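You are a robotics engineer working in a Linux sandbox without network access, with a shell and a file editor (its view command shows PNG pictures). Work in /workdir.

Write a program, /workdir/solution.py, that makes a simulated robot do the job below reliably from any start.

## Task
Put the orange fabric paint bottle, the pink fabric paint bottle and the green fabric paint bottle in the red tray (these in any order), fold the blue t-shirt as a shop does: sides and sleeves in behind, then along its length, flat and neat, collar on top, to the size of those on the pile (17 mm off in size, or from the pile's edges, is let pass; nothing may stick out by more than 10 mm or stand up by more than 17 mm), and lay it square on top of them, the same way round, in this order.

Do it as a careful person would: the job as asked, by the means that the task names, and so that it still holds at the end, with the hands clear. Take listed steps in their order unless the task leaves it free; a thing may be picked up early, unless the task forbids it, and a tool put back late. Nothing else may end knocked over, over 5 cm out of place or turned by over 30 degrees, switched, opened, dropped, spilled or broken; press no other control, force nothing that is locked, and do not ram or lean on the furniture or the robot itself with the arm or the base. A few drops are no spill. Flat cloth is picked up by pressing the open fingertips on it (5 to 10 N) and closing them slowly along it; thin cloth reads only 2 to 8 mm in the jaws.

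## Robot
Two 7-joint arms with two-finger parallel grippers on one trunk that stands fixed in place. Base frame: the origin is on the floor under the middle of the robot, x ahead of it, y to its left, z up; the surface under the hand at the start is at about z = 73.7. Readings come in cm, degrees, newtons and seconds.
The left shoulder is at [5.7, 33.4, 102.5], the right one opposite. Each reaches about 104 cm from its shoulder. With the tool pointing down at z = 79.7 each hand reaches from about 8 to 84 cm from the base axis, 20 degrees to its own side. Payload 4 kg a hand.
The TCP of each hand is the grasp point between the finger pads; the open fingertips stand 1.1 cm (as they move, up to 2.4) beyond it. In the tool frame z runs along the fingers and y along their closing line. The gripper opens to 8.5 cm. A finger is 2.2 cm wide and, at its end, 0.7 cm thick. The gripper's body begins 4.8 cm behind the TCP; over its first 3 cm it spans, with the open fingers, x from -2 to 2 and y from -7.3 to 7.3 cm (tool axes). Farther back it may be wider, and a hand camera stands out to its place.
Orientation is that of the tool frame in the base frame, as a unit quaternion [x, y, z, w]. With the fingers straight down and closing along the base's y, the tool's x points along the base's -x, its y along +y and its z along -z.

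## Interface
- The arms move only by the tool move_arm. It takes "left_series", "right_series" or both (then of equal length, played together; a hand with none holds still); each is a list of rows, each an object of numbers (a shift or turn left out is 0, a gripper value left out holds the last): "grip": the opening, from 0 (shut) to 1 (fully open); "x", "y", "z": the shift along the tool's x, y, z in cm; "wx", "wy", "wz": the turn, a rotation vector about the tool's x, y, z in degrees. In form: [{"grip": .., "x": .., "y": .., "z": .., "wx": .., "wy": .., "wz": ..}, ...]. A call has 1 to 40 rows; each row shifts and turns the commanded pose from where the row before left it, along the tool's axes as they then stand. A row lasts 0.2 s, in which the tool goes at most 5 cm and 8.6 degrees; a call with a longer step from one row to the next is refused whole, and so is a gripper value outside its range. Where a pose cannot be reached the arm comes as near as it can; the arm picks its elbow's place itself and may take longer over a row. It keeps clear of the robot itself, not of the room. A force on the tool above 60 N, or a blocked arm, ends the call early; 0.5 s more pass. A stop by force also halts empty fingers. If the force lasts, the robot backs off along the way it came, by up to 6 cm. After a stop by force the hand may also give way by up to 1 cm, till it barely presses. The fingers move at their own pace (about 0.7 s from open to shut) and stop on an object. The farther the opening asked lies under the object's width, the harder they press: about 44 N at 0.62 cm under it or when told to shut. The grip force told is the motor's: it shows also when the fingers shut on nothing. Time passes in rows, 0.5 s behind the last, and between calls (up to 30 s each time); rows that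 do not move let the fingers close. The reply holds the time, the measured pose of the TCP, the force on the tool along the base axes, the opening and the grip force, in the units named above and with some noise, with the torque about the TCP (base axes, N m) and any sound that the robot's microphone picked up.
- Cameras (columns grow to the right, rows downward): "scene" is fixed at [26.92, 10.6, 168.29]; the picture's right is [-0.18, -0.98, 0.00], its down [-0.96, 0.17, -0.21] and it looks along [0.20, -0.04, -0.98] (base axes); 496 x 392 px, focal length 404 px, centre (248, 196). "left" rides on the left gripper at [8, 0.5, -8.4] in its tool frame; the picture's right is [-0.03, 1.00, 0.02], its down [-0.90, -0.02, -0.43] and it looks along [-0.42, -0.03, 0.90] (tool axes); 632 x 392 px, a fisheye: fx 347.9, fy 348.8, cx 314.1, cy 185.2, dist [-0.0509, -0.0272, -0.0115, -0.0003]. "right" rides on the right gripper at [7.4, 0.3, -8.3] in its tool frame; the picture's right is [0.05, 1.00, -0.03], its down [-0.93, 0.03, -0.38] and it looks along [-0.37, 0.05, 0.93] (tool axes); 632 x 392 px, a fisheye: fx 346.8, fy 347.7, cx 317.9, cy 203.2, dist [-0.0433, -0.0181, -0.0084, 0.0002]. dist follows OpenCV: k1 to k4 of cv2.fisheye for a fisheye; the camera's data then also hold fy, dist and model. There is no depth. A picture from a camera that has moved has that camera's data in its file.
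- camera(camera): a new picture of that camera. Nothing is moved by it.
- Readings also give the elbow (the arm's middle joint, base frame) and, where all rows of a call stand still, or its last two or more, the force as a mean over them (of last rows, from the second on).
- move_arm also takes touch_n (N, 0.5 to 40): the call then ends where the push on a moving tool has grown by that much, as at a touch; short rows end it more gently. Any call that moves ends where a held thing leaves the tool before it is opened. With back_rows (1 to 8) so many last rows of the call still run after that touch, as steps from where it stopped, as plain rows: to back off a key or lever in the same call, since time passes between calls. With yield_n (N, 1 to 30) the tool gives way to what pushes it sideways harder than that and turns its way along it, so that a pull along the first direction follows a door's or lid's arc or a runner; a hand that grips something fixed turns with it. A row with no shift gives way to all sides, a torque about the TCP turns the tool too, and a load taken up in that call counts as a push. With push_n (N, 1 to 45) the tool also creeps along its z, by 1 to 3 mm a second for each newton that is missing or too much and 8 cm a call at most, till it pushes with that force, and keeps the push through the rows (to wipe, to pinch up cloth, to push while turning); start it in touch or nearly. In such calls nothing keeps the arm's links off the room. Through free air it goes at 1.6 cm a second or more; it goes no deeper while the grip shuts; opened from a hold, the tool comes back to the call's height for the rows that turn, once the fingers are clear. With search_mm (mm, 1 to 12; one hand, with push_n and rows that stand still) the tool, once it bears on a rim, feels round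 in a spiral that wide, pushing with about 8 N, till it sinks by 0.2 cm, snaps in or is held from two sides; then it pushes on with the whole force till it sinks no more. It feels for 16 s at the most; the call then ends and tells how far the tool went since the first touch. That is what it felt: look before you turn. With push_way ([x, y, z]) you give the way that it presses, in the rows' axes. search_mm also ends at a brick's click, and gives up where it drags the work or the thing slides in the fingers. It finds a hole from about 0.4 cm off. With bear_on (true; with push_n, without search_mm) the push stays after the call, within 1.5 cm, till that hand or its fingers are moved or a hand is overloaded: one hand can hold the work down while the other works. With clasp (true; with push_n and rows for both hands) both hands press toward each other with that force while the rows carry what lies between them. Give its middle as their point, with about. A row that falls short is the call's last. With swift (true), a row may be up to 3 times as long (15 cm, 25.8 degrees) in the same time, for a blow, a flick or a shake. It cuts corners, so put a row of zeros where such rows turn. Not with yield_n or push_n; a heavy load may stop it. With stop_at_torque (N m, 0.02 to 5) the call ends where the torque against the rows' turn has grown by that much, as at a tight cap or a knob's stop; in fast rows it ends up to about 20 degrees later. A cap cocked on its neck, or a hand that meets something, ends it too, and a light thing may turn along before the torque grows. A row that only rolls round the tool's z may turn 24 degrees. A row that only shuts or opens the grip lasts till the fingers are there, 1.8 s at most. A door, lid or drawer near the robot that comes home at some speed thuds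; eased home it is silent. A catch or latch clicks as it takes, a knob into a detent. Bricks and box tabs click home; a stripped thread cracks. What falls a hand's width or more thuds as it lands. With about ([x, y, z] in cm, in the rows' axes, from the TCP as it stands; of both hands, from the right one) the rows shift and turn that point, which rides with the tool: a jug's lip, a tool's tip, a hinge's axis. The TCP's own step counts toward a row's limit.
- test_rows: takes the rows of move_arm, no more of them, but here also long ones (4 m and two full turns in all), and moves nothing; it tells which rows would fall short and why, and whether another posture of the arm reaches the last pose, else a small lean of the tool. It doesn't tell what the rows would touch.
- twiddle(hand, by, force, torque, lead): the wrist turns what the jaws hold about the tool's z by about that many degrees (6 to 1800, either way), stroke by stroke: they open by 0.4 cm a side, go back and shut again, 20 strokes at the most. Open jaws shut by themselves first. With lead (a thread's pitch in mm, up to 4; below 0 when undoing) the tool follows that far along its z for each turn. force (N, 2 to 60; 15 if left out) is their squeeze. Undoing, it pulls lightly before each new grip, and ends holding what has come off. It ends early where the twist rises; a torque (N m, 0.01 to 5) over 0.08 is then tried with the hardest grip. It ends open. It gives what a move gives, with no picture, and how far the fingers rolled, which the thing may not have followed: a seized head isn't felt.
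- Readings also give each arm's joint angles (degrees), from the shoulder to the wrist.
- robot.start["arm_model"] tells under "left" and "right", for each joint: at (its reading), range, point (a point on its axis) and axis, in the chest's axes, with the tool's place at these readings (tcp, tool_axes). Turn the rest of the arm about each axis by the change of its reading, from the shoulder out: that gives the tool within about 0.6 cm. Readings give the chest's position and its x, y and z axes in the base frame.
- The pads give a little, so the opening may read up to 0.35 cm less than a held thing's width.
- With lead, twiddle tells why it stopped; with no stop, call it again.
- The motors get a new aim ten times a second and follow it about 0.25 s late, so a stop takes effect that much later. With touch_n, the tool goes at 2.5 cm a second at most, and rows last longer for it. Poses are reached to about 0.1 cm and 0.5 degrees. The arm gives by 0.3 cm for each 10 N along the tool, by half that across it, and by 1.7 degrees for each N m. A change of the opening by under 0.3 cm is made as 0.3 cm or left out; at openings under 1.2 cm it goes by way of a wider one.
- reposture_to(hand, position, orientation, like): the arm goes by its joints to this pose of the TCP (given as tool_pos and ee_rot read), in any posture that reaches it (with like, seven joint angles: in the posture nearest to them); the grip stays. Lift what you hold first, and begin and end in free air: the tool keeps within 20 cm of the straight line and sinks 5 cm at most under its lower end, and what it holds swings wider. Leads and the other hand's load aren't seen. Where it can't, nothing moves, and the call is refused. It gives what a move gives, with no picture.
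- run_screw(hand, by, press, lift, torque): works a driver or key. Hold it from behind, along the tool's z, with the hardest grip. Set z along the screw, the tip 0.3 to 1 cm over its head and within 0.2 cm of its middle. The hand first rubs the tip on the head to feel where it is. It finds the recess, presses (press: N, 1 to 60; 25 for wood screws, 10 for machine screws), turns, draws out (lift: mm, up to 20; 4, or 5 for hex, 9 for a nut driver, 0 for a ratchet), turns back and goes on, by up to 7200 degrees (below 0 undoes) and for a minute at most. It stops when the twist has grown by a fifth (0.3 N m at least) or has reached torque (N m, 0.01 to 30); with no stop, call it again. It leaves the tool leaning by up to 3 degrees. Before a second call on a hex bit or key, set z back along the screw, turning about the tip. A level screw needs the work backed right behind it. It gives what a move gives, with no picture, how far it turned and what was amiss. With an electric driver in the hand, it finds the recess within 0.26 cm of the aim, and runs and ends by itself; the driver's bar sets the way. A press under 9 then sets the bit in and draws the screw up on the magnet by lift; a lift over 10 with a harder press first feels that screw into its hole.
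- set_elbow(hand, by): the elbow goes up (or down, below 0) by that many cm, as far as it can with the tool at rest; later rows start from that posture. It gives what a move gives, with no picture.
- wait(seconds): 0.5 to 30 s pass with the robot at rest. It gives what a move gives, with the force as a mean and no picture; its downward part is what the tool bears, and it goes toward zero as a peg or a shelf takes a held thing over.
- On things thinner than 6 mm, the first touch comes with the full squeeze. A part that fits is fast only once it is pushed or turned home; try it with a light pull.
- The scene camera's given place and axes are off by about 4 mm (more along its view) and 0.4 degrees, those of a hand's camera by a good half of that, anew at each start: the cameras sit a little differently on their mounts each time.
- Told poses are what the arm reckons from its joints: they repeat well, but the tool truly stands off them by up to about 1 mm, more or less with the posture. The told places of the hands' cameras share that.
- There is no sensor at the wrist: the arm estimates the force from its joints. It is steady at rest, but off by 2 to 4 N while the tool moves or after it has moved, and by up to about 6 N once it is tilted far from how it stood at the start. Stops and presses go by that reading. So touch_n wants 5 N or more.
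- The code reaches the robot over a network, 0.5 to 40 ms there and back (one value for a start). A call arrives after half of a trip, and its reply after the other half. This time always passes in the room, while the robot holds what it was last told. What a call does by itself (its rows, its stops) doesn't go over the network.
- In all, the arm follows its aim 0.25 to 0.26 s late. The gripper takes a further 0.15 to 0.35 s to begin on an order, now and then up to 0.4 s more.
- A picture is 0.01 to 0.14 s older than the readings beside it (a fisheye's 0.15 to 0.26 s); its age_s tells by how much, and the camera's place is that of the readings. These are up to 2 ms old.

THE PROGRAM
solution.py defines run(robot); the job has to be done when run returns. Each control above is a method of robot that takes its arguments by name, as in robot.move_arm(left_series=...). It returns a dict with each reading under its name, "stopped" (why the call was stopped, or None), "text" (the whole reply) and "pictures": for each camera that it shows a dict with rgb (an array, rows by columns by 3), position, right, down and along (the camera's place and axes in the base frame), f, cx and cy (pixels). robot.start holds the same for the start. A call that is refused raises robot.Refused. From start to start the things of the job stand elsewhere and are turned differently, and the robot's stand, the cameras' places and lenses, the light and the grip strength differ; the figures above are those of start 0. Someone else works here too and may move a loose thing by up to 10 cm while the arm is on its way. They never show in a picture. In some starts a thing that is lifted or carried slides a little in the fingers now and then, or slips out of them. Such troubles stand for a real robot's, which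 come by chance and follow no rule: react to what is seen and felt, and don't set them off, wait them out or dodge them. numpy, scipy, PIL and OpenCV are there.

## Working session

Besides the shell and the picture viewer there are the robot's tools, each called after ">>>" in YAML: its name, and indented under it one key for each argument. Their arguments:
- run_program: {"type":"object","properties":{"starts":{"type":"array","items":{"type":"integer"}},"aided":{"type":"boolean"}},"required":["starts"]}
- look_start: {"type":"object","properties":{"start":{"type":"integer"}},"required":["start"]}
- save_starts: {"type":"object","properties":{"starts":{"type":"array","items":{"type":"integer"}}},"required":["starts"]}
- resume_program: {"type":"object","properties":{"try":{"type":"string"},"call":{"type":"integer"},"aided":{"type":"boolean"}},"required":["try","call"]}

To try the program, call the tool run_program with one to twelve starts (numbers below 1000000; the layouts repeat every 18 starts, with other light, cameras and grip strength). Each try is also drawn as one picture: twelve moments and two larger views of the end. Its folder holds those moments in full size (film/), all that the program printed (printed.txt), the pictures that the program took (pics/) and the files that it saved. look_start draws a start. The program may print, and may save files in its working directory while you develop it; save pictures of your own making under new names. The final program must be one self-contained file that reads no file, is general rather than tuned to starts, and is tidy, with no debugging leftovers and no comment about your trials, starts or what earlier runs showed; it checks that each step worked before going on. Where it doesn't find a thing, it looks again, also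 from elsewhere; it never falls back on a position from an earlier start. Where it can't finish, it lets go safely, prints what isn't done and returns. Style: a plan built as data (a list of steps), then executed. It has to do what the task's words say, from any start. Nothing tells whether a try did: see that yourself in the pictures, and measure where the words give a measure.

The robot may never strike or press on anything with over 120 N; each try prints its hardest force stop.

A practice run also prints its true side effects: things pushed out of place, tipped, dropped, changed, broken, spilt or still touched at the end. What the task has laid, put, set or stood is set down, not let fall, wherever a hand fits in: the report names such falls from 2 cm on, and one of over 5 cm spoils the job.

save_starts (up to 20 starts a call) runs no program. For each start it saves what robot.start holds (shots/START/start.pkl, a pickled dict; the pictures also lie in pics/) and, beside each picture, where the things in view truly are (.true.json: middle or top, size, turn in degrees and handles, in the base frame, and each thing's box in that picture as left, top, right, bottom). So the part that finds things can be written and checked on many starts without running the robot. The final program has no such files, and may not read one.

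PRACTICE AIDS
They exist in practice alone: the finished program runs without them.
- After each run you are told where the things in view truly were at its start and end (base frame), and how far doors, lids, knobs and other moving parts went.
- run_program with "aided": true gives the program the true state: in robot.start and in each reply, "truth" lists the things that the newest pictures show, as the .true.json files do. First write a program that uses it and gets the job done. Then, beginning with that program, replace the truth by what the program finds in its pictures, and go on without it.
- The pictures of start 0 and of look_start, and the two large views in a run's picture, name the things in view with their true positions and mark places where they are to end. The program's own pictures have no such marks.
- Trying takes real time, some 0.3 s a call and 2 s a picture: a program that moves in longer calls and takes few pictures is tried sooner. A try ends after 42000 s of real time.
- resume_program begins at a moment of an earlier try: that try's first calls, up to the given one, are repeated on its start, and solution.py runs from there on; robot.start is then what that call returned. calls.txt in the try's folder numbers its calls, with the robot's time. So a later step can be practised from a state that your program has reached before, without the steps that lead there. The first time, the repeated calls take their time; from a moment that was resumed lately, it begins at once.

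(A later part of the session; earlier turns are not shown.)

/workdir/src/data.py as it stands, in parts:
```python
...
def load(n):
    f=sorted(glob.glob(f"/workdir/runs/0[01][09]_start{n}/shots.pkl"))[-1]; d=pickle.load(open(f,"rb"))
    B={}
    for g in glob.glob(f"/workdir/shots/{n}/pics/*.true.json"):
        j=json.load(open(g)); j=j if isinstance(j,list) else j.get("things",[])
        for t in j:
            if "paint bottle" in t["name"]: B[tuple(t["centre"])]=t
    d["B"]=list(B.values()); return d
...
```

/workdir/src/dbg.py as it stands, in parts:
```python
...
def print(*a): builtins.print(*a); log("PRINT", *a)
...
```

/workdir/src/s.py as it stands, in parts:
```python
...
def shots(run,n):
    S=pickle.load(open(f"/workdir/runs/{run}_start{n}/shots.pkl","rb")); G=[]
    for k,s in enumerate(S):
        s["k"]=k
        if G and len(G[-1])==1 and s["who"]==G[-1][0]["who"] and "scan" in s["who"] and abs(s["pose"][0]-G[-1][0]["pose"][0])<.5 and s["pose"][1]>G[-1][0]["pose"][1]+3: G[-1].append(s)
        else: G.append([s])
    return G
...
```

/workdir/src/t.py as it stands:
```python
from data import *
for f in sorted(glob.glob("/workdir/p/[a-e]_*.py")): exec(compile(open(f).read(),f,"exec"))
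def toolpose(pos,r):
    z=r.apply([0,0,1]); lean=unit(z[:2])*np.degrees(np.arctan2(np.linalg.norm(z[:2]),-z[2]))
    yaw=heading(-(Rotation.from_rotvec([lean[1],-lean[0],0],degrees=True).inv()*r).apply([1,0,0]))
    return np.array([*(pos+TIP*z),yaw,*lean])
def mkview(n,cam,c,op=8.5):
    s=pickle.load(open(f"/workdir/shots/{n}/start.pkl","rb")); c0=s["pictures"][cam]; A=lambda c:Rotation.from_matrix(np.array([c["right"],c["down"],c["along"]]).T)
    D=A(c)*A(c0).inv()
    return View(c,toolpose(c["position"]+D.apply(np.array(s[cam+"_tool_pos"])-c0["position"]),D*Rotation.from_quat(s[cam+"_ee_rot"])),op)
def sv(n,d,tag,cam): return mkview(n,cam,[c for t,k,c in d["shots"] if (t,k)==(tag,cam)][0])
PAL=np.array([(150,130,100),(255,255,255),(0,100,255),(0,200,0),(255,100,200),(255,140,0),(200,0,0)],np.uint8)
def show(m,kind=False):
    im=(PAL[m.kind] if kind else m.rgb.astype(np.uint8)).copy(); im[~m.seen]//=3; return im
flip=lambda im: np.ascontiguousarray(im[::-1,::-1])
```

>>> run_program:
  starts: [1014,1016,1018,1009]
  aided: true

```text
start 1014: the program ran to its end; ended at 369 s after 209 calls; force stops 0; side effects: none; picture: runs/018_start1014/film.png
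truly, at the start (base frame, cm): fabric paint bottle middle [40.8, 11.1, 78.2], turned -100.0 degrees; red tray top [58.1, 14.6, 73.5], turned -86.0 degrees; fabric paint bottle middle [39.3, 18.7, 78.2], turned -38.0 degrees; fabric paint bottle middle [49.4, 3.1, 78.2], turned -73.0 degrees; blue t-shirt middle [64.9, -15.1, 73.5], its own corners (two of the hem, then the upper outer ends) [[54.7, -18.4, 74.7], [40.2, -0.8, 73.3], [74.1, 10.6, 73.4], [77.9, -39.8, 73.4]], the middle of its top edge [84.8, -13.9, 73.3], 99% lying open; bottle tray middle [58.1, 14.6, 74.2], turned -86.0 degrees
truly, at the end (base frame, cm): fabric paint bottle middle [61.5, 18.2, 78.6], turned -119.0 degrees; red tray top [58.1, 14.6, 73.5], turned -86.0 degrees; fabric paint bottle middle [53.4, 17.4, 78.6], turned -72.0 degrees; fabric paint bottle middle [57.7, 10.9, 78.6], turned -40.0 degrees; blue t-shirt middle [61.5, -61.7, 78.1], its own corners (two of the hem, then the upper outer ends) [[64.7, -52.1, 78.0], [69.0, -54.2, 78.1], [57.5, -56.3, 78.9], [68.2, -62.1, 78.1]], the middle of its top edge [66.2, -51.0, 77.4], 27% lying open; folded white t-shirt middle [63.2, -60.6, 75.9]; folded yellow t-shirt middle [62.9, -59.7, 74.0]; bottle tray middle [58.1, 14.6, 74.2], turned -86.0 degrees
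laid [-0.9  0.9] 0 21.6 18.0

start 1016: the program ran to its end; ended at 383 s after 201 calls; force stops 0; side effects: none; picture: runs/018_start1016/film.png
truly, at the start (base frame, cm): fabric paint bottle middle [37.3, 18.8, 79.7], turned 65.0 degrees; red tray top [53.9, 11.2, 75.3], turned -93.0 degrees; fabric paint bottle middle [34.0, 8.5, 79.7], turned -102.0 degrees; fabric paint bottle middle [41.4, 2.8, 79.7], turned -81.0 degrees; blue t-shirt middle [56.4, -19.4, 75.2], its own corners (two of the hem, then the upper outer ends) [[32.3, -34.8, 75.1], [34.1, -1.6, 75.2], [69.2, 5.1, 75.3], [66.5, -45.3, 75.3]], the middle of its top edge [76.6, -20.5, 75.1], 100% lying open; bottle tray middle [53.9, 11.2, 76.0], turned -93.0 degrees; folded white t-shirt middle [42.0, -52.0, 77.9]; folded yellow t-shirt middle [42.6, -51.4, 75.9]
truly, at the end (base frame, cm): fabric paint bottle middle [57.4, 14.2, 80.1], turned 45.0 degrees; red tray top [53.9, 11.2, 75.3], turned -93.0 degrees; fabric paint bottle middle [50.1, 15.0, 80.1], turned -95.0 degrees; fabric paint bottle middle [52.9, 7.6, 80.1], turned -57.0 degrees; blue t-shirt middle [39.2, -52.3, 80.0], its own corners (two of the hem, then the upper outer ends) [[49.9, -50.7, 80.3], [49.7, -54.8, 79.7], [42.7, -45.8, 80.6], [41.0, -58.6, 80.2]], the middle of its top edge [50.6, -54.0, 80.1], 26% lying open; folded white t-shirt middle [41.9, -52.0, 77.8]; folded yellow t-shirt middle [42.6, -51.4, 75.9]
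laid [-1.4 -0.7] 0 21.1 17.6

start 1018: the program ran to its end; ended at 261 s after 139 calls; force stops 0; side effects: none; picture: runs/018_start1018/film.png
truly, at the start (base frame, cm): fabric paint bottle middle [35.9, 16.5, 78.6], turned -86.0 degrees; red tray top [52.6, 10.4, 73.8], turned -88.0 degrees; fabric paint bottle middle [35.8, 9.0, 78.6], turned -119.0 degrees; fabric paint bottle middle [51.0, 0.0, 78.6], turned -84.0 degrees; blue t-shirt middle [57.6, -20.0, 73.6], its own corners (two of the hem, then the upper outer ends) [[34.9, -37.3, 73.6], [34.0, -4.0, 73.6], [68.4, 5.6, 73.7], [69.7, -44.9, 73.7]], the middle of its top edge [77.8, -19.4, 73.5], 100% lying open; bottle tray middle [52.6, 10.4, 74.5], turned -88.0 degrees; folded white t-shirt middle [48.4, -57.5, 76.3]; folded yellow t-shirt middle [49.0, -56.9, 74.4]
truly, at the end (base frame, cm): fabric paint bottle middle [54.5, 12.9, 79.0], turned -106.0 degrees; red tray top [52.6, 10.4, 73.8], turned -88.0 degrees; fabric paint bottle middle [48.0, 13.2, 79.0], turned -175.0 degrees; fabric paint bottle middle [51.8, 7.1, 79.0], turned -53.0 degrees; blue t-shirt middle [57.2, -19.4, 73.6], its own corners (two of the hem, then the upper outer ends) [[33.9, -35.8, 73.6], [34.4, -3.5, 73.6], [68.5, 5.7, 73.6], [68.5, -44.6, 73.7]], the middle of its top edge [77.5, -19.5, 73.5], 100% lying open; bottle tray middle [52.6, 10.4, 74.5], turned -88.0 degrees
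Stopped: the hem's corner does not stay folded in. Not done: fold in the left side and sleeve; fold in the right side and sleeve; fold the shirt along its length; lay the shirt on the pile; pat the shirt flat

start 1009: the program ran to its end; ended at 424 s after 201 calls; force stops 0; side effects: none; picture: runs/018_start1009/film.png
truly, at the start (base frame, cm): fabric paint bottle middle [27.2, 15.5, 77.9], turned -88.0 degrees; red tray top [46.5, 12.1, 73.7], turned -94.0 degrees; fabric paint bottle middle [33.9, 14.5, 77.9], turned -78.0 degrees; fabric paint bottle middle [34.2, 2.8, 77.9], turned -78.0 degrees; blue t-shirt middle [48.7, -18.7, 73.6], its own corners (two of the hem, then the upper outer ends) [[25.0, -32.8, 74.7], [26.5, -0.8, 73.5], [61.7, 5.9, 73.6], [58.6, -44.5, 73.6]], the middle of its top edge [68.9, -19.9, 73.5], 100% lying open; bottle tray middle [46.5, 12.1, 74.5], turned -94.0 degrees; ribbon reel middle [80.3, 40.9, 74.4], turned -62.0 degrees
truly, at the end (base frame, cm): fabric paint bottle middle [49.7, 14.7, 78.3], turned -80.0 degrees; red tray top [46.5, 12.1, 73.7], turned -94.0 degrees; fabric paint bottle middle [41.6, 15.2, 78.3], turned -116.0 degrees; fabric paint bottle middle [45.1, 9.1, 78.3], turned -38.0 degrees; blue t-shirt middle [48.4, -18.3, 74.0], its own corners (two of the hem, then the upper outer ends) [[26.3, -19.0, 74.7], [27.1, -15.8, 75.0], [58.4, -24.9, 74.0], [59.8, -13.0, 75.5]], the middle of its top edge [68.2, -19.1, 73.5], 52% lying open; folded white t-shirt middle [40.3, -56.7, 76.3]; folded yellow t-shirt middle [40.9, -56.1, 74.3]; bottle tray middle [46.5, 12.1, 74.5], turned -94.0 degrees
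Stopped: the hem does not stay folded up. Not done: fold the shirt along its length; lay the shirt on the pile; pat the shirt flat
```

```bash
cd /workdir; grep -v "as was asked" runs/018_start1018/log.txt | grep -A22 -m1 "fold_side/pinch" | cut -c1-210; grep TABLE runs/018_*/log.txt;  grep -v "as was asked" runs/018_start1009/log.txt | grep -A22 -m1 "fold_length [lr]" | cut -c1-230; cd src; python3 s.py 018 all 6 fold_side@1:s fold_sleeve@-1:s fold_length@0:t fold_length@1:t pat@0:p pat@-1:p
```

```text
 t 192.4 fold_side/pinch r 18 [  36.2   -5.2   74.7 -178.7   -0.1   -5. ] F [-2.6, 0.8, 3.9] open 3.28 0.1 [ 38  40 -10 109  17  36 -59]
 t 195.2 fold_side/pinch r 9 [  36.2   -6.6   73.5 -178.6    0.1   -4.7] F [-3.2, 3.8, 10.2] open 0.0 16.0 [ 37  41  -9 112  18  32 -59] push_n
 t 197.5 fold_side/pinch/let_go r 6 [  36.2   -6.8   81.9 -178.6    0.2   -4.6] F [-0.5, 0.8, -0.7] open 3.28 0.0 [ 35  31 -13 109  14  45 -55]
 t 198.6 fold_side/view_shirt/scan r 2 [  36.2   -6.8   89.2 -178.6    0.3   -4.9] F [-0.3, 1.0, -1.2] open 3.28 0.1 [ 34  24 -14 103  11  57 -52]
 t 204.6 fold_side/view_shirt/scan r 0 [ 56.1  -5.  104.4 -90.3  -0.1  15.1] F [-1.7, 1.7, -1.6] open 3.28 0.0 [  0  39 -46  60  15  82  52]
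 t 206.2 fold_side/view_shirt/scan r 2 [ 56.1  -5.  104.4 -89.8  -0.2  15.1] F [-1.8, 2.0, -1.4] open 8.52 0.0 [  0  39 -46  59  15  82  52]
SHOT 31 fold_side/view_shirt/scan right [[-0.9, -15.5, -0.8], [-0.0, 17.8, -0.6], [34.6, 25.3, -0.8], [33.5, -25.0, -0.7]] neck [43.0, -0.0, -0.9] mid -0.8 top -0.2
 t 210.6 fold_side/pinch r 18 [  36.1   -5.2   74.7 -178.6    0.1   -5.2] F [-0.4, 0.1, 0.1] open 3.28 0.0 [ 36  41 -14 109  21  37 -63]
 t 213.1 fold_side/pinch r 9 [  36.3   -6.7   73.5 -178.6    0.2   -4.9] F [-1.6, 3.7, 6.1] open 0.0 0.4 [ 35  41 -13 111  22  33 -63] push_n
 t 215.4 fold_side/pinch/let_go r 6 [  36.2   -6.7   82.1 -178.5    0.3   -4.7] F [-0.5, 0.0, -2.6] open 3.28 0.1 [ 32  31 -17 108  17  46 -58]
 t 216.5 fold_side/view_shirt/scan r 2 [  36.2   -6.8   89.4 -178.5    0.2   -4.8] F [-1.5, 0.5, -1.5] open 3.28 0.0 [ 30  24 -19 103  13  58 -54]
 t 222.6 fold_side/view_shirt/scan r 0 [ 56.2  -5.  104.4 -90.2  -0.1  15. ] F [-2.3, 1.9, -1.7] open 3.28 0.1 [  1  38 -44  60  14  82  53]
 t 224.3 fold_side/view_shirt/scan r 2 [ 56.2  -5.  104.4 -90.2  -0.1  15. ] F [-2.3, 2.0, -1.5] open 8.52 0.0 [  1  38 -44  60  14  82  53]
SHOT 32 fold_side/view_shirt/scan right [[-1.0, -15.4, -0.8], [0.1, 17.9, -0.6], [34.6, 25.4, -0.8], [33.4, -24.9, -0.7]] neck [43.0, -0.0, -0.9] mid -0.8 top -0.2
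 t 228.7 fold_side/pinch r 18 [  36.1   -5.2   74.7 -178.6    0.1   -5. ] F [-1.8, 1.6, 0.5] open 3.28 0.0 [ 36  41 -14 109  21  37 -63]
 t 231.3 fold_side/pinch r 9 [  36.3   -6.6   73.5 -178.6    0.3   -5. ] F [-2.1, 4.0, 5.5] open 0.0 15.7 [ 35  41 -12 111  22  33 -63] push_n
 t 233.8 fold_side/pinch/let_go r 6 [  36.2   -6.8   82.1 -178.5    0.5   -4.9] F [-2.2, 2.2, -1.5] open 3.28 0.1 [ 32  31 -17 108  17  46 -58]
 t 234.9 fold_side/view_shirt/scan r 2 [  36.2   -6.8   89.3 -178.6    0.4   -4.9] F [-1.2, 1.3, 0.3] open 3.28 0.0 [ 30  24 -19 103  13  58 -54]
 t 241.0 fold_side/view_shirt/scan r 0 [ 56.2  -4.9 104.4 -89.9  -0.2  14.8] F [-0.3, -0.8, -1.0] open 3.28 0.1 [  1  39 -46  59  15  82  52]
 t 242.7 fold_side/view_shirt/scan r 2 [ 56.2  -4.9 104.4 -89.9  -0.2  14.8] F [-0.4, -0.7, -0.8] open 8.48 0.0 [  1  39 -46  59  15  82  52]
SHOT 33 fold_side/view_shirt/scan right [[-1.0, -15.3, -0.8], [0.3, 17.5, -0.9], [34.6, 25.4, -0.8], [33.4, -24.9, -0.7]] neck [43.0, -0.0, -0.9] mid -0.8 top -0.2
 t 247.1 fold_side/pinch r 18 [  36.1   -5.2   74.7 -178.7    0.1   -5. ] F [-1.6, -1.1, 0.4] open 3.37 0.1 [ 36  41 -14 109  21  37 -63]
 t 249.7 fold_side/pinch r 9 [  36.3   -6.7   73.5 -178.6    0.3   -4.9] F [-0.7, 2.4, 5.7] open 0.0 16.6 [ 35  41 -13 111  22  33 -63] push_n
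runs/018_start1009/log.txt:TABLE 73.30802859881386
runs/018_start1014/log.txt:TABLE 73.07436833992436
runs/018_start1016/log.txt:TABLE 75.03745804122714
runs/018_start1018/log.txt:TABLE 74.3968978704608
 t 306.6 fold_length l 23 [ 32.8   2.2  93.4 -92.8   0.1   0.2] F [1.1, -0.4, 2.1] open 8.53 0.0 [  65   19   21  101   -8   61 -128]
 t 306.6 fold_length r 23 [ 30.8 -37.8  93.3  87.1   0.2   0.1] F [0.7, 1.2, 0.0] open 8.53 0.2 [-22  -1 -10 125   0  55 -81]
 t 308.6 fold_length/pinch l 10 [ 28.7  -8.3  89.5 -92.9   4.8  -4.4] F [-1.0, 1.5, 1.8] open 4.15 0.0 [  76   25   19  100   -8   49 -142]
 t 308.6 fold_length/pinch r 10 [  28.   -26.9   89.5 -272.8    4.7  -13.4] F [-0.5, 1.0, -0.7] open 4.23 0.0 [   2    4  -35  133   21   50 -144]
   !! fold_length/pinch stopped in row 4 (left hand): the arm was blocked (arm near the other arm); the commanded pose is now the measured one ['left hand out of reach, approached as far as the arm can: row 4 (row 4: the arm would
 t 309.8 fold_length/pinch l 14 [ 27.8 -10.2  82.4 -92.5   5.6  -5.1] F [1.0, 2.0, 1.3] open 3.77 0.0 [  77   33   17  104  -11   38 -142] push_n
 t 309.8 fold_length/pinch r 14 [  27.3  -24.8   81.7 -272.2    4.6  -15.9] F [0.6, -1.7, 1.1] open 3.77 0.0 [  18   21  -30  138   40   40 -174] push_n
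   !! fold_length/pinch stopped in row 4 (right hand): the arm was blocked (hand on the other arm); the commanded pose is now the measured one ['the right wrist leant on something, up to 21 N', 'stopped in row 4 (right hand): the 
 t 314.3 fold_length/swing l 16 [ 64.6 -14.3  75.8 -92.7   2.5 -12.5] F [-2.1, 1.6, 1.0] open 3.77 0.1 [  38   70   12   36  -22   66 -115]
 t 314.3 fold_length/swing r 16 [  64.   -24.7   75.7 -273.     0.2    9.8] F [1.1, 1.8, 1.8] open 3.77 0.1 [ -14   57  -32   75   21   53 -111]
 t 317.4 fold_length/let_go l 6 [ 69.1 -14.5  84.1 -93.    6.9 -15.8] F [1.0, 1.2, 0.5] open 2.35 0.0 [  35   68   12   25  -22   73 -115]
 t 317.4 fold_length/let_go r 6 [  68.5  -24.9   84.1 -272.9    0.6    9.9] F [-0.9, 1.8, 1.3] open 2.44 0.0 [ -12   56  -34   59   19   69 -108]
 t 319.0 fold_length l 3 [ 66.5  -6.3  92.2 -93.    6.9 -16. ] F [-0.4, 1.5, 1.7] open 8.53 0.0 [  32   52   11   47  -21   69 -108]
 t 319.0 fold_length r 3 [  65.1  -32.7   92.  -272.9    0.3    9.9] F [1.2, 2.5, -0.5] open 8.53 0.0 [ -21   48  -35   61   16   76 -101]
 t 322.1 fold_length/park l 0 [ 41.9  45.  100.4 -89.8   0.1  -0.1] F [1.0, 1.4, 1.4] open 8.53 0.1 [ 18  13  46  99 -10  72 -60]
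 t 332.1 fold_length/view_shirt/scan r 0 [  47.2  -27.3  103.2 -450.     0.2   14.8] F [0.7, -0.8, 1.6] open 8.53 0.0 [-37  21 -47  88   0  75  82]
 t 333.0 fold_length/view_shirt/scan r 2 [ 47.2 -27.3 103.2 -90.    0.1  14.9] F [0.7, -0.8, 1.5] open 8.53 0.1 [-37  21 -47  88   0  75  82]
SHOT 39 fold_length/view_shirt/scan right [[1.2, -1.8, 1.4], [1.8, 1.4, 1.7], [33.6, -6.1, 0.7], [34.3, 5.9, 2.2]] neck [43.0, 0.2, 0.2] mid 0.7 top 2.8
 t 334.5 fold_length/view_shirt/scan r 5 [ 47.2 -11.3 103.2 -90.    0.2  14.8] F [-0.5, 0.5, -0.4] open 8.53 0.1 [-13  24 -46  85   4  71  60]
SHOT 40 fold_length/view_shirt/scan right [[1.2, -1.8, 1.4], [1.8, 1.4, 1.7], [33.6, -6.1, 0.7], [34.3, 5.9, 2.2]] neck [43.0, 0.2, 0.2] mid 0.7 top 2.8
  FOUND find_strip (F(25.8 -17.5 -2.9) 42.12 18.12)
 t 340.2 fold_length l 23 [ 32.7   2.1  93.4 -92.6  -0.1   0.2] F [0.4, 2.0, 1.9] open 8.53 0.0 [  65   19   22  101   -8   61 -128]
 t 340.2 fold_length r 23 [ 30.8 -37.8  93.3  87.    0.    0.3] F [0.1, 0.0, -0.2] open 8.53 0.1 [-23   0 -11 125   0  55 -81]
```

View /workdir/v/a.png

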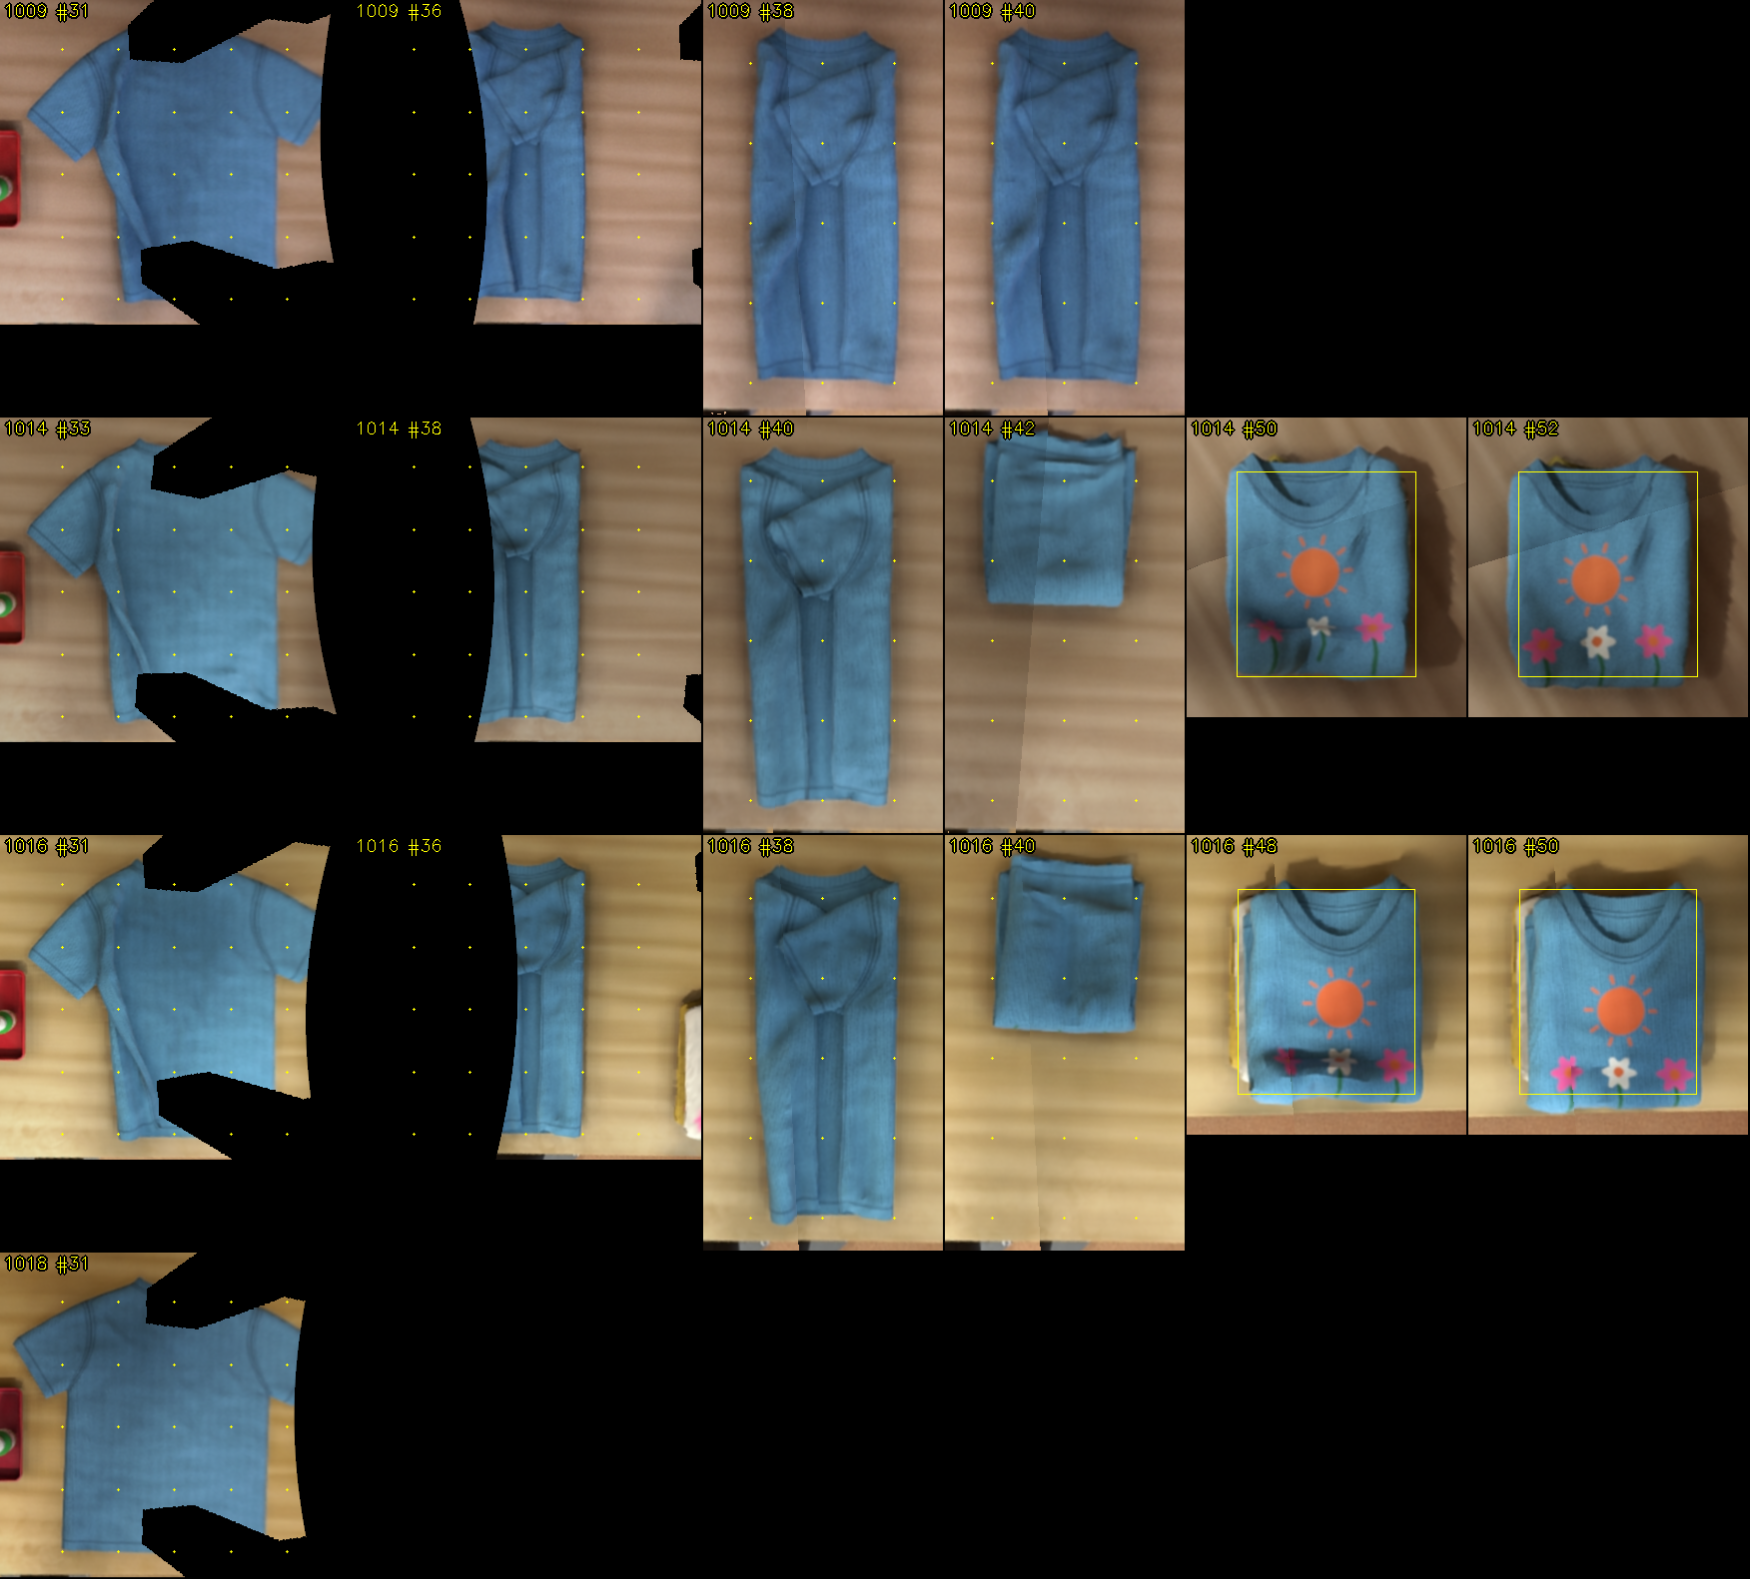

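```bash
cd /workdir; grep "feel_table r\|!! feel" runs/018_start1018/log.txt | cut -c1-250; grep -m2 '!! fold_length' runs/018_start1009/log.txt | cut -c1-900; cd src; cat data.py | head -20; for s in 1014 1016; do grep -v "as was asked" ../runs/018_start$s/log.txt | grep -A200 -m1 "fold_length [lr]" | grep -v "scan r [0-9]" | cut -c1-215; done
```

```text
 t 20.3 feel_table r 9 [ 62.5 -19.8  77.6 -90.    0.   -0.2] F [1.7, 1.1, -1.7] open 0.0 15.9 [  0  54 -27  74  26  58  59]
 t 22.7 feel_table r 18 [ 62.4 -19.8  74.6 -90.    0.   -0.2] F [-1.0, 1.6, -1.4] open 0.0 16.7 [  0  56 -26  76  27  54  58] touch_n
   !! feel_table stopped in row 9 (right hand): the force on the tool changed by as much as was asked; the commanded pose now lies on the row's line, as far along as the tool got ["stopped in row 9 (right hand): the force on the tool changed by as mu
 t 23.4 feel_table r 1 [ 62.5 -19.8  75.4 -90.    0.   -0.2] F [-1.5, -1.7, -1.8] open 0.0 16.0 [  0  56 -26  75  26  55  59]
 t 25.5 feel_table r 38 [ 62.4 -19.8  74.7 -90.    0.   -0.2] F [-2.3, 0.5, 2.1] open 0.0 16.1 [  0  56 -26  75  27  54  59] touch_n
   !! feel_table stopped in row 7 (right hand): the force on the tool changed by as much as was asked; the commanded pose now lies on the row's line, as far along as the tool got ["stopped in row 7 (right hand): the force on the tool changed by as mu
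 t 27.0 feel_table r 4 [ 62.4 -19.8  89.7 -90.    0.1  -0.1] F [0.3, 1.1, -1.3] open 0.0 16.5 [ -1  46 -29  66  22  73  63]
   !! fold_length/pinch stopped in row 4 (left hand): the arm was blocked (arm near the other arm); the commanded pose is now the measured one ['left hand out of reach, approached as far as the arm can: row 4 (row 4: the arm would meet the other arm; short by 2.2 cm and 1.0 degrees)', 'right hand out of reach, approached as far as the arm can: row 4 (row 4: the arm would meet the other arm; short by 2.3 cm and 3.0 degrees)', 'stopped in row 4 (left hand): the arm was blocked (arm near the other arm); the commanded pose is now the measured one']
   !! fold_length/pinch stopped in row 4 (right hand): the arm was blocked (hand on the other arm); the commanded pose is now the measured one ['the right wrist leant on something, up to 21 N', 'stopped in row 4 (right hand): the arm was blocked (hand on the other arm); the commanded pose is now the measured one']
from view import *
import json
LAY=[0,1,2,3,4,5,6,7,8,9,10,29,12,13,14,15,16,17]
def load(n):
    f=sorted(glob.glob(f"/workdir/runs/0[01][09]_start{n}/shots.pkl"))[-1]; d=pickle.load(open(f,"rb"))
    B={}
    for g in glob.glob(f"/workdir/shots/{n}/pics/*.true.json"):
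        j=json.load(open(g)); j=j if isinstance(j,list) else j.get("things",[])
        for t in j:
            if "paint bottle" in t["name"]: B[tuple(t["centre"])]=t
    d["B"]=list(B.values()); return d
def tray(d): return [t for n,t in d["T"].items() if "tray" in n and "centre" in t] or [t for n,t in d["T"].items() if "tray" in n]
def allpics():
    """(start, layout data, tag, picture)"""
    Ls=[load(n) for n in LAY]
    for n,d in zip(LAY,Ls):
        for t,cam,c in d["shots"]: yield n,d,t+cam[0],c
    for f in sorted(glob.glob("/workdir/shots/*/start.pkl"),key=lambda f:(len(f),f)):
        n=int(f.split("/")[-2]); s=pickle.load(open(f,"rb"))
        for cam in ("left","right"): yield n,Ls[n%18],"s"+cam[0],s["pictures"][cam]
 t 289.2 fold_length l 22 [ 45.    3.9  93.  -83.7   0.   -0.2] F [1.0, 0.6, -0.2] open 8.52 0.0 [  57   30   32   87  -17   67 -118]
 t 289.2 fold_length r 22 [  49.3  -36.    93.1 -263.8    0.2    0.2] F [-0.2, 0.1, 0.8] open 8.52 0.0 [  1  22   7  97  -3  61 -77]
 t 291.8 fold_length/pinch l 10 [ 41.9 -11.3  73.6 -83.7   7.8  -5.3] F [-0.5, 2.2, -0.2] open 4.2 0.1 [  67   50   24   92  -27   34 -127]
 t 291.8 fold_length/pinch r 10 [  42.9  -21.7   73.7 -263.7    6.2    6.6] F [0.3, -1.0, 1.2] open 4.2 0.1 [  9  36  -4 126 -15  10 -82]
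 t 294.9 fold_length/pinch l 11 [ 43.8 -11.3  73.5 -83.7   7.7  -5.3] F [-1.4, -0.8, 7.0] open 0.64 14.6 [  64   51   23   89  -27   36 -126] push_n
 t 294.9 fold_length/pinch r 11 [  44.9  -21.4   73.5 -263.9    6.6    6.7] F [-1.7, -0.5, 7.0] open 0.64 10.6 [ 10  37  -3 123 -15  12 -82] push_n
 t 298.7 fold_length/swing l 16 [ 79.5  -7.2  75.3 -83.9  17.6 -19.1] F [0.8, -1.2, 0.2] open 0.52 32.8 [  29   73   17   36  -33   51 -107]
 t 298.7 fold_length/swing r 16 [  80.5  -17.6   75.5 -263.9    8.5   12. ] F [0.2, 0.4, 0.9] open 0.4 32.5 [  7  71   2  34 -14  65 -86]
 t 301.1 fold_length/let_go l 6 [ 83.9  -6.7  83.6 -83.9  22.3 -21.5] F [1.2, 0.7, -2.9] open 2.41 0.0 [  26   72   18   26  -32   56 -110]
 t 301.1 fold_length/let_go r 6 [  85.   -17.1   83.8 -263.5   15.5   13.4] F [0.2, -2.2, 0.1] open 2.41 0.1 [  7  69   2  25 -14  69 -87]
 t 302.7 fold_length l 3 [ 80.1   0.9  91.7 -83.8  22.4 -21.5] F [1.1, 1.3, -0.6] open 8.52 0.0 [  24   54   15   48  -32   53 -100]
 t 302.7 fold_length r 3 [  82.9  -25.5   91.9 -263.9   15.4   13.5] F [-0.5, -1.1, 0.5] open 8.52 0.1 [  0  61   1  29 -15  75 -82]
 t 305.6 fold_length/park l 0 [ 42.   45.  100.1 -89.8   0.2   0. ] F [0.0, 0.5, 0.4] open 8.52 0.0 [ 18  13  45  99 -10  72 -60]
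SHOT 41 fold_length/view_shirt/scan right [[44.8, -1.4, 1.3], [45.8, 2.0, 0.8], [36.9, -4.6, 0.6], [37.7, 6.6, 1.1]] neck [45.2, 0.0, 0.2] mid 1.2 top 3.9
SHOT 42 fold_length/view_shirt/scan right [[44.8, -1.4, 1.3], [45.8, 2.0, 0.8], [36.9, -4.6, 0.6], [37.7, 6.6, 1.1]] neck [45.2, 0.0, 0.2] mid 1.2 top 3.9
  FOUND find_strip (F(65.5 -13.0 1.9) 20.88 18.52)
SHOT 43 lay_on_pile/see_pile/search/scan right [[44.8, -1.4, 1.3], [45.8, 2.0, 0.8], [36.9, -4.6, 0.6], [37.7, 6.6, 1.1]] neck [45.2, 0.0, 0.2] mid 1.2 top 3.9
SHOT 44 lay_on_pile/see_pile/search/scan right [[44.8, -1.4, 1.3], [45.8, 2.0, 0.8], [36.9, -4.6, 0.6], [37.7, 6.6, 1.1]] neck [45.2, 0.0, 0.2] mid 1.2 top 3.9
  FOUND find_print F(62.2 -61.1 62.8)
  FOUND find_pile (F(58.0 -69.8 62.8) 20.6 18.0)
SHOT 45 lay_on_pile/view_shirt/scan right [[44.8, -1.4, 1.3], [45.8, 2.0, 0.8], [36.9, -4.6, 0.6], [37.7, 6.6, 1.1]] neck [45.2, 0.0, 0.2] mid 1.2 top 3.9
SHOT 46 lay_on_pile/view_shirt/scan right [[44.8, -1.4, 1.3], [45.8, 2.0, 0.8], [36.9, -4.6, 0.6], [37.7, 6.6, 1.1]] neck [45.2, 0.0, 0.2] mid 1.2 top 3.9
  FOUND find_strip (F(65.4 -13.0 1.9) 20.62 18.62)
 t 330.7 lay_on_pile/take_packet r 8 [ 68.2 -12.9  72.5 -88.1   6.3   0.4] F [-0.5, -0.4, 2.2] open 8.03 0.9 [23 59 10 66 -9 49 79]
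 t 335.2 lay_on_pile/take_packet r 18 [ 71.9 -12.7  74.1 -88.    7.4   0.5] F [-1.2, -1.5, 7.5] open 1.04 30.4 [22 62 10 57 -8 54 79] push_n
 t 340.6 lay_on_pile r 24 [  69.7  -47.1   98.  -207.4    0.1   -0. ] F [-0.1, -0.5, -0.2] open 0.85 24.2 [ -7  54  26  29 -21  99  -8]
 t 344.1 lay_on_pile r 15 [  60.4  -65.    78.4 -207.4    7.    13.6] F [0.6, -0.4, 1.1] open 0.85 23.6 [-31  59  17  58 -31  71  26]
SHOT 47 lay_on_pile right [[18.7, 2.1, 4.8], [18.6, -2.4, 5.2], [11.9, 6.6, 5.9], [11.6, -5.4, 5.0]] neck [20.9, 1.5, 4.2] mid 5.4 top 9.9
 t 346.4 lay_on_pile/release r 8 [  58.6  -68.4   78.9 -207.4    6.9   13.4] F [-0.9, -0.6, -0.3] open 8.52 0.1 [-34  60  19  55 -32  74  28]
SHOT 48 lay_on_pile/release right [[19.0, 2.3, 4.7], [18.9, -2.5, 5.0], [12.2, 6.6, 5.9], [12.0, -5.4, 5.1]] neck [21.1, 1.7, 4.2] mid 5.3 top 9.7
 t 349.2 lay_on_pile/release r 11 [  54.9  -75.5   87.3 -207.4    6.9   13.4] F [-0.6, -1.1, -1.2] open 8.52 0.2 [-43  60  19  39 -30  90  28]
SHOT 49 pat/view_pile/scan right [[19.0, 2.3, 4.7], [18.9, -2.5, 5.0], [12.2, 6.6, 5.9], [12.0, -5.4, 5.1]] neck [21.1, 1.7, 4.2] mid 5.3 top 9.7
SHOT 50 pat/view_pile/scan right [[19.0, 2.3, 4.7], [18.9, -2.5, 5.0], [12.2, 6.6, 5.9], [12.0, -5.4, 5.1]] neck [21.1, 1.7, 4.2] mid 5.3 top 9.7
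  FOUND find_strip (F(57.7 -69.4 64.5) 21.25 17.9)
 t 361.3 pat r 11 [  55.9  -67.    82.8 -115.6    0.3    0. ] F [0.1, -0.9, -0.3] open 8.52 0.1 [-28  50  13  67 -11  64 106]
 t 363.4 pat r 8 [  60.5  -69.4   82.8 -115.6    0.3    0. ] F [-0.6, -1.1, -0.4] open 8.52 0.2 [-29  57  13  50 -12  74 104]
SHOT 51 pat/view_pile/scan right [[18.8, 2.2, 4.9], [18.9, -2.6, 5.0], [11.8, 6.6, 5.8], [11.6, -5.5, 5.0]] neck [20.5, 1.3, 4.3] mid 5.0 top 7.0
SHOT 52 pat/view_pile/scan right [[18.8, 2.2, 4.9], [18.9, -2.6, 5.0], [11.8, 6.6, 5.8], [11.6, -5.5, 5.0]] neck [20.5, 1.3, 4.3] mid 5.0 top 7.0
  FOUND find_strip (F(56.8 -70.2 62.5) 21.62 18.0)
PRINT laid [-0.9  0.9] 0 21.6 18.0
TABLE 73.07436833992436
 t 290.4 fold_length l 23 [ 39.9   0.4  95.1 -91.6  -0.1   0.2] F [1.4, 0.1, -0.3] open 8.53 0.1 [  61   26   26   88  -12   69 -122]
 t 290.4 fold_length r 23 [ 38.8 -39.6  95.   88.1   0.2   0.1] F [0.2, 0.2, -2.0] open 8.53 0.0 [-12   8  -1 112   0  60 -80]
 t 292.9 fold_length/pinch l 10 [ 34.7 -14.3  75.7 -91.7   6.8  -6.3] F [0.4, 1.2, 1.1] open 4.2 0.0 [  72   46   18   95  -19   34 -132]
 t 292.9 fold_length/pinch r 10 [  34.3  -24.5   75.6 -271.6    6.9   -4.5] F [0.7, 0.7, 0.3] open 4.15 0.0 [  30   29    8  140   23    8 -138]
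 t 296.9 fold_length/pinch l 11 [ 36.7 -14.6  75.5 -91.7   6.8  -6.8] F [-2.5, 2.2, 7.8] open 0.68 10.3 [  69   47   18   93  -20   34 -131] push_n
 t 296.9 fold_length/pinch r 11 [  36.3  -24.7   75.3 -271.5    6.9   -4.3] F [-2.9, 0.1, 4.7] open 0.6 12.2 [  26   30    6  136   23   10 -136] push_n
 t 300.6 fold_length/swing l 16 [ 72.1 -15.3  77.4 -91.7  12.  -19. ] F [-0.9, -0.4, 0.6] open 0.47 30.3 [  36   71   13   34  -26   57 -111]
 t 300.6 fold_length/swing r 16 [  71.7  -25.7   77.4 -271.6    0.2   10.1] F [-0.5, 0.2, -0.8] open 0.6 11.5 [ -4  62 -16  52   4  66 -96]
 t 303.6 fold_length/let_go l 6 [ 76.5 -15.6  85.4 -91.7  17.4 -22.9] F [0.7, 0.2, 1.9] open 2.35 0.0 [  33   69   13   27  -26   59 -111]
 t 303.6 fold_length/let_go r 6 [  76.2  -25.9   85.7 -271.5    0.1   10.1] F [-1.2, 0.7, -1.7] open 2.4 0.1 [ -1  68 -14  23   3  89 -96]
 t 306.0 fold_length l 3 [ 73.8  -7.4  93.6 -91.7  17.3 -22.8] F [0.5, 0.1, -0.5] open 8.53 0.1 [  29   52   11   47  -26   57 -103]
 t 306.0 fold_length r 3 [  73.   -33.8   93.8 -271.8    0.2   10. ] F [-0.7, 0.5, -1.7] open 8.53 0.1 [ -9  59 -14  28   2  94 -90]
 t 308.8 fold_length/park l 0 [ 42.   45.1 102.1 -89.9   0.2   0. ] F [1.1, -0.1, -0.1] open 8.53 0.0 [ 18  12  45  96  -9  75 -61]
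SHOT 39 fold_length/view_shirt/scan right [[43.8, -1.5, 0.7], [43.6, 1.1, 1.3], [35.1, -7.1, 0.8], [35.7, 5.5, 1.0]] neck [43.3, 0.0, 0.1] mid 1.2 top 4.0
SHOT 40 fold_length/view_shirt/scan right [[43.8, -1.5, 0.7], [43.6, 1.1, 1.3], [35.1, -7.1, 0.8], [35.7, 5.5, 1.0]] neck [43.3, 0.0, 0.1] mid 1.2 top 4.0
  FOUND find_strip (F(56.2 -19.3 -5.5) 21.12 17.75)
SHOT 41 lay_on_pile/see_pile/search/scan right [[43.8, -1.5, 0.7], [43.6, 1.1, 1.3], [35.1, -7.1, 0.8], [35.7, 5.5, 1.0]] neck [43.3, 0.0, 0.1] mid 1.2 top 4.0
SHOT 42 lay_on_pile/see_pile/search/scan right [[43.8, -1.5, 0.7], [43.6, 1.1, 1.3], [35.1, -7.1, 0.8], [35.7, 5.5, 1.0]] neck [43.3, 0.0, 0.1] mid 1.2 top 4.0
  FOUND find_print F(41.0 -51.8 -4.5)
  FOUND find_pile (F(31.2 -51.3 -4.5) 20.6 17.8)
SHOT 43 lay_on_pile/view_shirt/scan right [[43.8, -1.5, 0.7], [43.6, 1.1, 1.3], [35.1, -7.1, 0.8], [35.7, 5.5, 1.0]] neck [43.3, 0.0, 0.1] mid 1.2 top 4.0
SHOT 44 lay_on_pile/view_shirt/scan right [[43.8, -1.5, 0.7], [43.6, 1.1, 1.3], [35.1, -7.1, 0.8], [35.7, 5.5, 1.0]] neck [43.3, 0.0, 0.1] mid 1.2 top 4.0
  FOUND find_strip (F(56.2 -19.3 -5.4) 20.88 17.62)
 t 335.6 lay_on_pile/take_packet r 8 [ 59.  -19.5  74.4 -95.4   6.   -0.4] F [-1.0, -0.4, 0.7] open 8.05 0.3 [ -5  53 -35  91  45  45  35]
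 t 340.1 lay_on_pile/take_packet r 18 [ 62.7 -19.9  75.8 -95.4   7.4  -0.8] F [-3.3, 0.4, 6.0] open 1.07 28.2 [ -5  54 -36  84  44  48  38] push_n
 t 347.1 lay_on_pile r 31 [  56.6  -53.4  100.3 -274.5   -0.2    0. ] F [0.0, 0.8, -1.5] open 0.93 22.3 [-26  34  -8  63   5  83 -76]
 t 350.6 lay_on_pile r 15 [  36.3  -51.7   80.3 -274.8   15.    -1.5] F [-0.6, 0.2, -0.3] open 0.93 23.1 [-54  24 -18 134  -4  10 -53]
SHOT 45 lay_on_pile right [[18.6, 2.1, 5.4], [18.8, -2.0, 4.7], [11.6, 6.2, 5.6], [10.6, -6.4, 5.2]] neck [19.9, -0.8, 4.8] mid 5.5 top 9.3
 t 353.1 lay_on_pile/release r 8 [  32.5  -51.4   80.8 -274.3   14.8   -1.3] F [-0.9, 0.1, -0.8] open 8.53 0.1 [-63  21 -23 139  -5  10 -47]
SHOT 46 lay_on_pile/release right [[18.7, 2.1, 5.3], [18.8, -2.0, 4.6], [11.4, 6.4, 5.6], [10.7, -6.4, 5.2]] neck [20.1, -0.9, 5.0] mid 5.2 top 8.9
 t 355.9 lay_on_pile/release r 11 [  24.5  -50.8   89.3 -274.8   15.    -1. ] F [-1.8, 1.2, -1.4] open 8.53 0.0 [-96  -2 -34 138 -23  37 -15]
SHOT 47 pat/view_pile/scan right [[18.7, 2.1, 5.3], [18.8, -2.0, 4.6], [11.4, 6.4, 5.6], [10.7, -6.4, 5.2]] neck [20.1, -0.9, 5.0] mid 5.2 top 8.9
SHOT 48 pat/view_pile/scan right [[18.7, 2.1, 5.3], [18.8, -2.0, 4.6], [11.4, 6.4, 5.6], [10.7, -6.4, 5.2]] neck [20.1, -0.9, 5.0] mid 5.2 top 8.9
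  FOUND find_strip (F(30.6 -52.3 -2.9) 20.75 17.38)
 t 372.1 pat r 18 [  32.1  -49.8   84.7 -182.9    0.1   -0. ] F [-0.7, -0.9, 0.2] open 8.53 0.1 [-22  16  14 126  -6  38  37]
 t 374.3 pat r 8 [  31.8  -55.    84.8 -182.9    0.     0. ] F [-1.3, 0.0, -1.5] open 8.53 0.1 [-30  19  14 122  -7  40  45]
SHOT 49 pat/view_pile/scan right [[18.6, 2.1, 5.3], [18.7, -2.0, 4.7], [11.0, 6.4, 5.6], [10.3, -6.5, 5.2]] neck [19.6, -1.1, 5.1] mid 5.0 top 7.3
SHOT 50 pat/view_pile/scan right [[18.6, 2.1, 5.3], [18.7, -2.0, 4.7], [11.0, 6.4, 5.6], [10.3, -6.5, 5.2]] neck [19.6, -1.1, 5.1] mid 5.0 top 7.3
  FOUND find_strip (F(29.8 -52.0 -4.6) 21.12 17.62)
PRINT laid [-1.4 -0.7] 0 21.1 17.6
TABLE 75.03745804122714
```

```bash
cd /workdir; ls runs/018_start1016 runs/018_start1016/film; python3 -c "
from PIL import Image
a=Image.open('runs/018_start1016/film.png'); print(a.size)
import pickle
S=pickle.load(open('runs/018_start1016/shots.pkl','rb'))
for t in S[-1]['truth']: print(t)
"
```

```text
runs/018_start1016:
calls.txt
film
film.png
log.txt
pics
printed.txt
shots.pkl
solution.py

runs/018_start1016/film:
00_0s.png
01_23s.png
02_53s.png
03_82s.png
04_101s.png
05_120s.png
06_154s.png
07_188s.png
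08_227s.png
09_269s.png
10_336s.png
11_383s.png
(1280, 1000)
{'name': 'fabric paint bottle', 'centre': [57.4, 14.2, 80.1], 'size': [3.2, 3.2, 9.6], 'yaw': 45.0, 'tilt': 0, 'foot_top_z': [75.3, 84.9]}
{'name': 'red tray', 'top': [53.9, 11.2, 75.3], 'size': [12.2, 13.1], 'yaw': -93.0}
{'name': 'fabric paint bottle', 'centre': [50.1, 15.0, 80.1], 'size': [3.2, 3.2, 9.6], 'yaw': -95.0, 'tilt': 0, 'foot_top_z': [75.3, 84.9]}
{'name': 'fabric paint bottle', 'centre': [52.9, 7.6, 80.1], 'size': [3.2, 3.2, 9.6], 'yaw': -57.0, 'tilt': 0, 'foot_top_z': [75.3, 84.9]}
{'name': 'blue t-shirt', 'centre': [39.2, -52.3, 80.0], 'corners': [[30.7, -43.0, 80.7], [28.9, -60.2, 79.5], [49.4, -61.9, 81.0], [50.4, -45.1, 81.3]], 'top_z': 82.3, 'own_corners': [[49.9, -50.7, 80.3], [49.7, -54.8, 79.7], [42.7, -45.8, 80.6], [41.0, -58.6, 80.2]], 'lies_open': 0.26, 'neck': [50.6, -54.0, 80.1]}
{'name': 'folded white t-shirt', 'centre': [41.9, -52.0, 77.8], 'corners': [[29.9, -58.0, 77.3], [49.8, -62.1, 78.4], [51.5, -43.6, 78.6], [31.2, -44.3, 77.5]], 'top_z': 79.0}
{'name': 'folded yellow t-shirt', 'centre': [42.6, -51.4, 75.9], 'corners': [[30.5, -56.9, 76.0], [49.9, -61.7, 76.6], [52.4, -43.5, 76.7], [32.4, -43.2, 76.1]], 'top_z': 76.9}
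```

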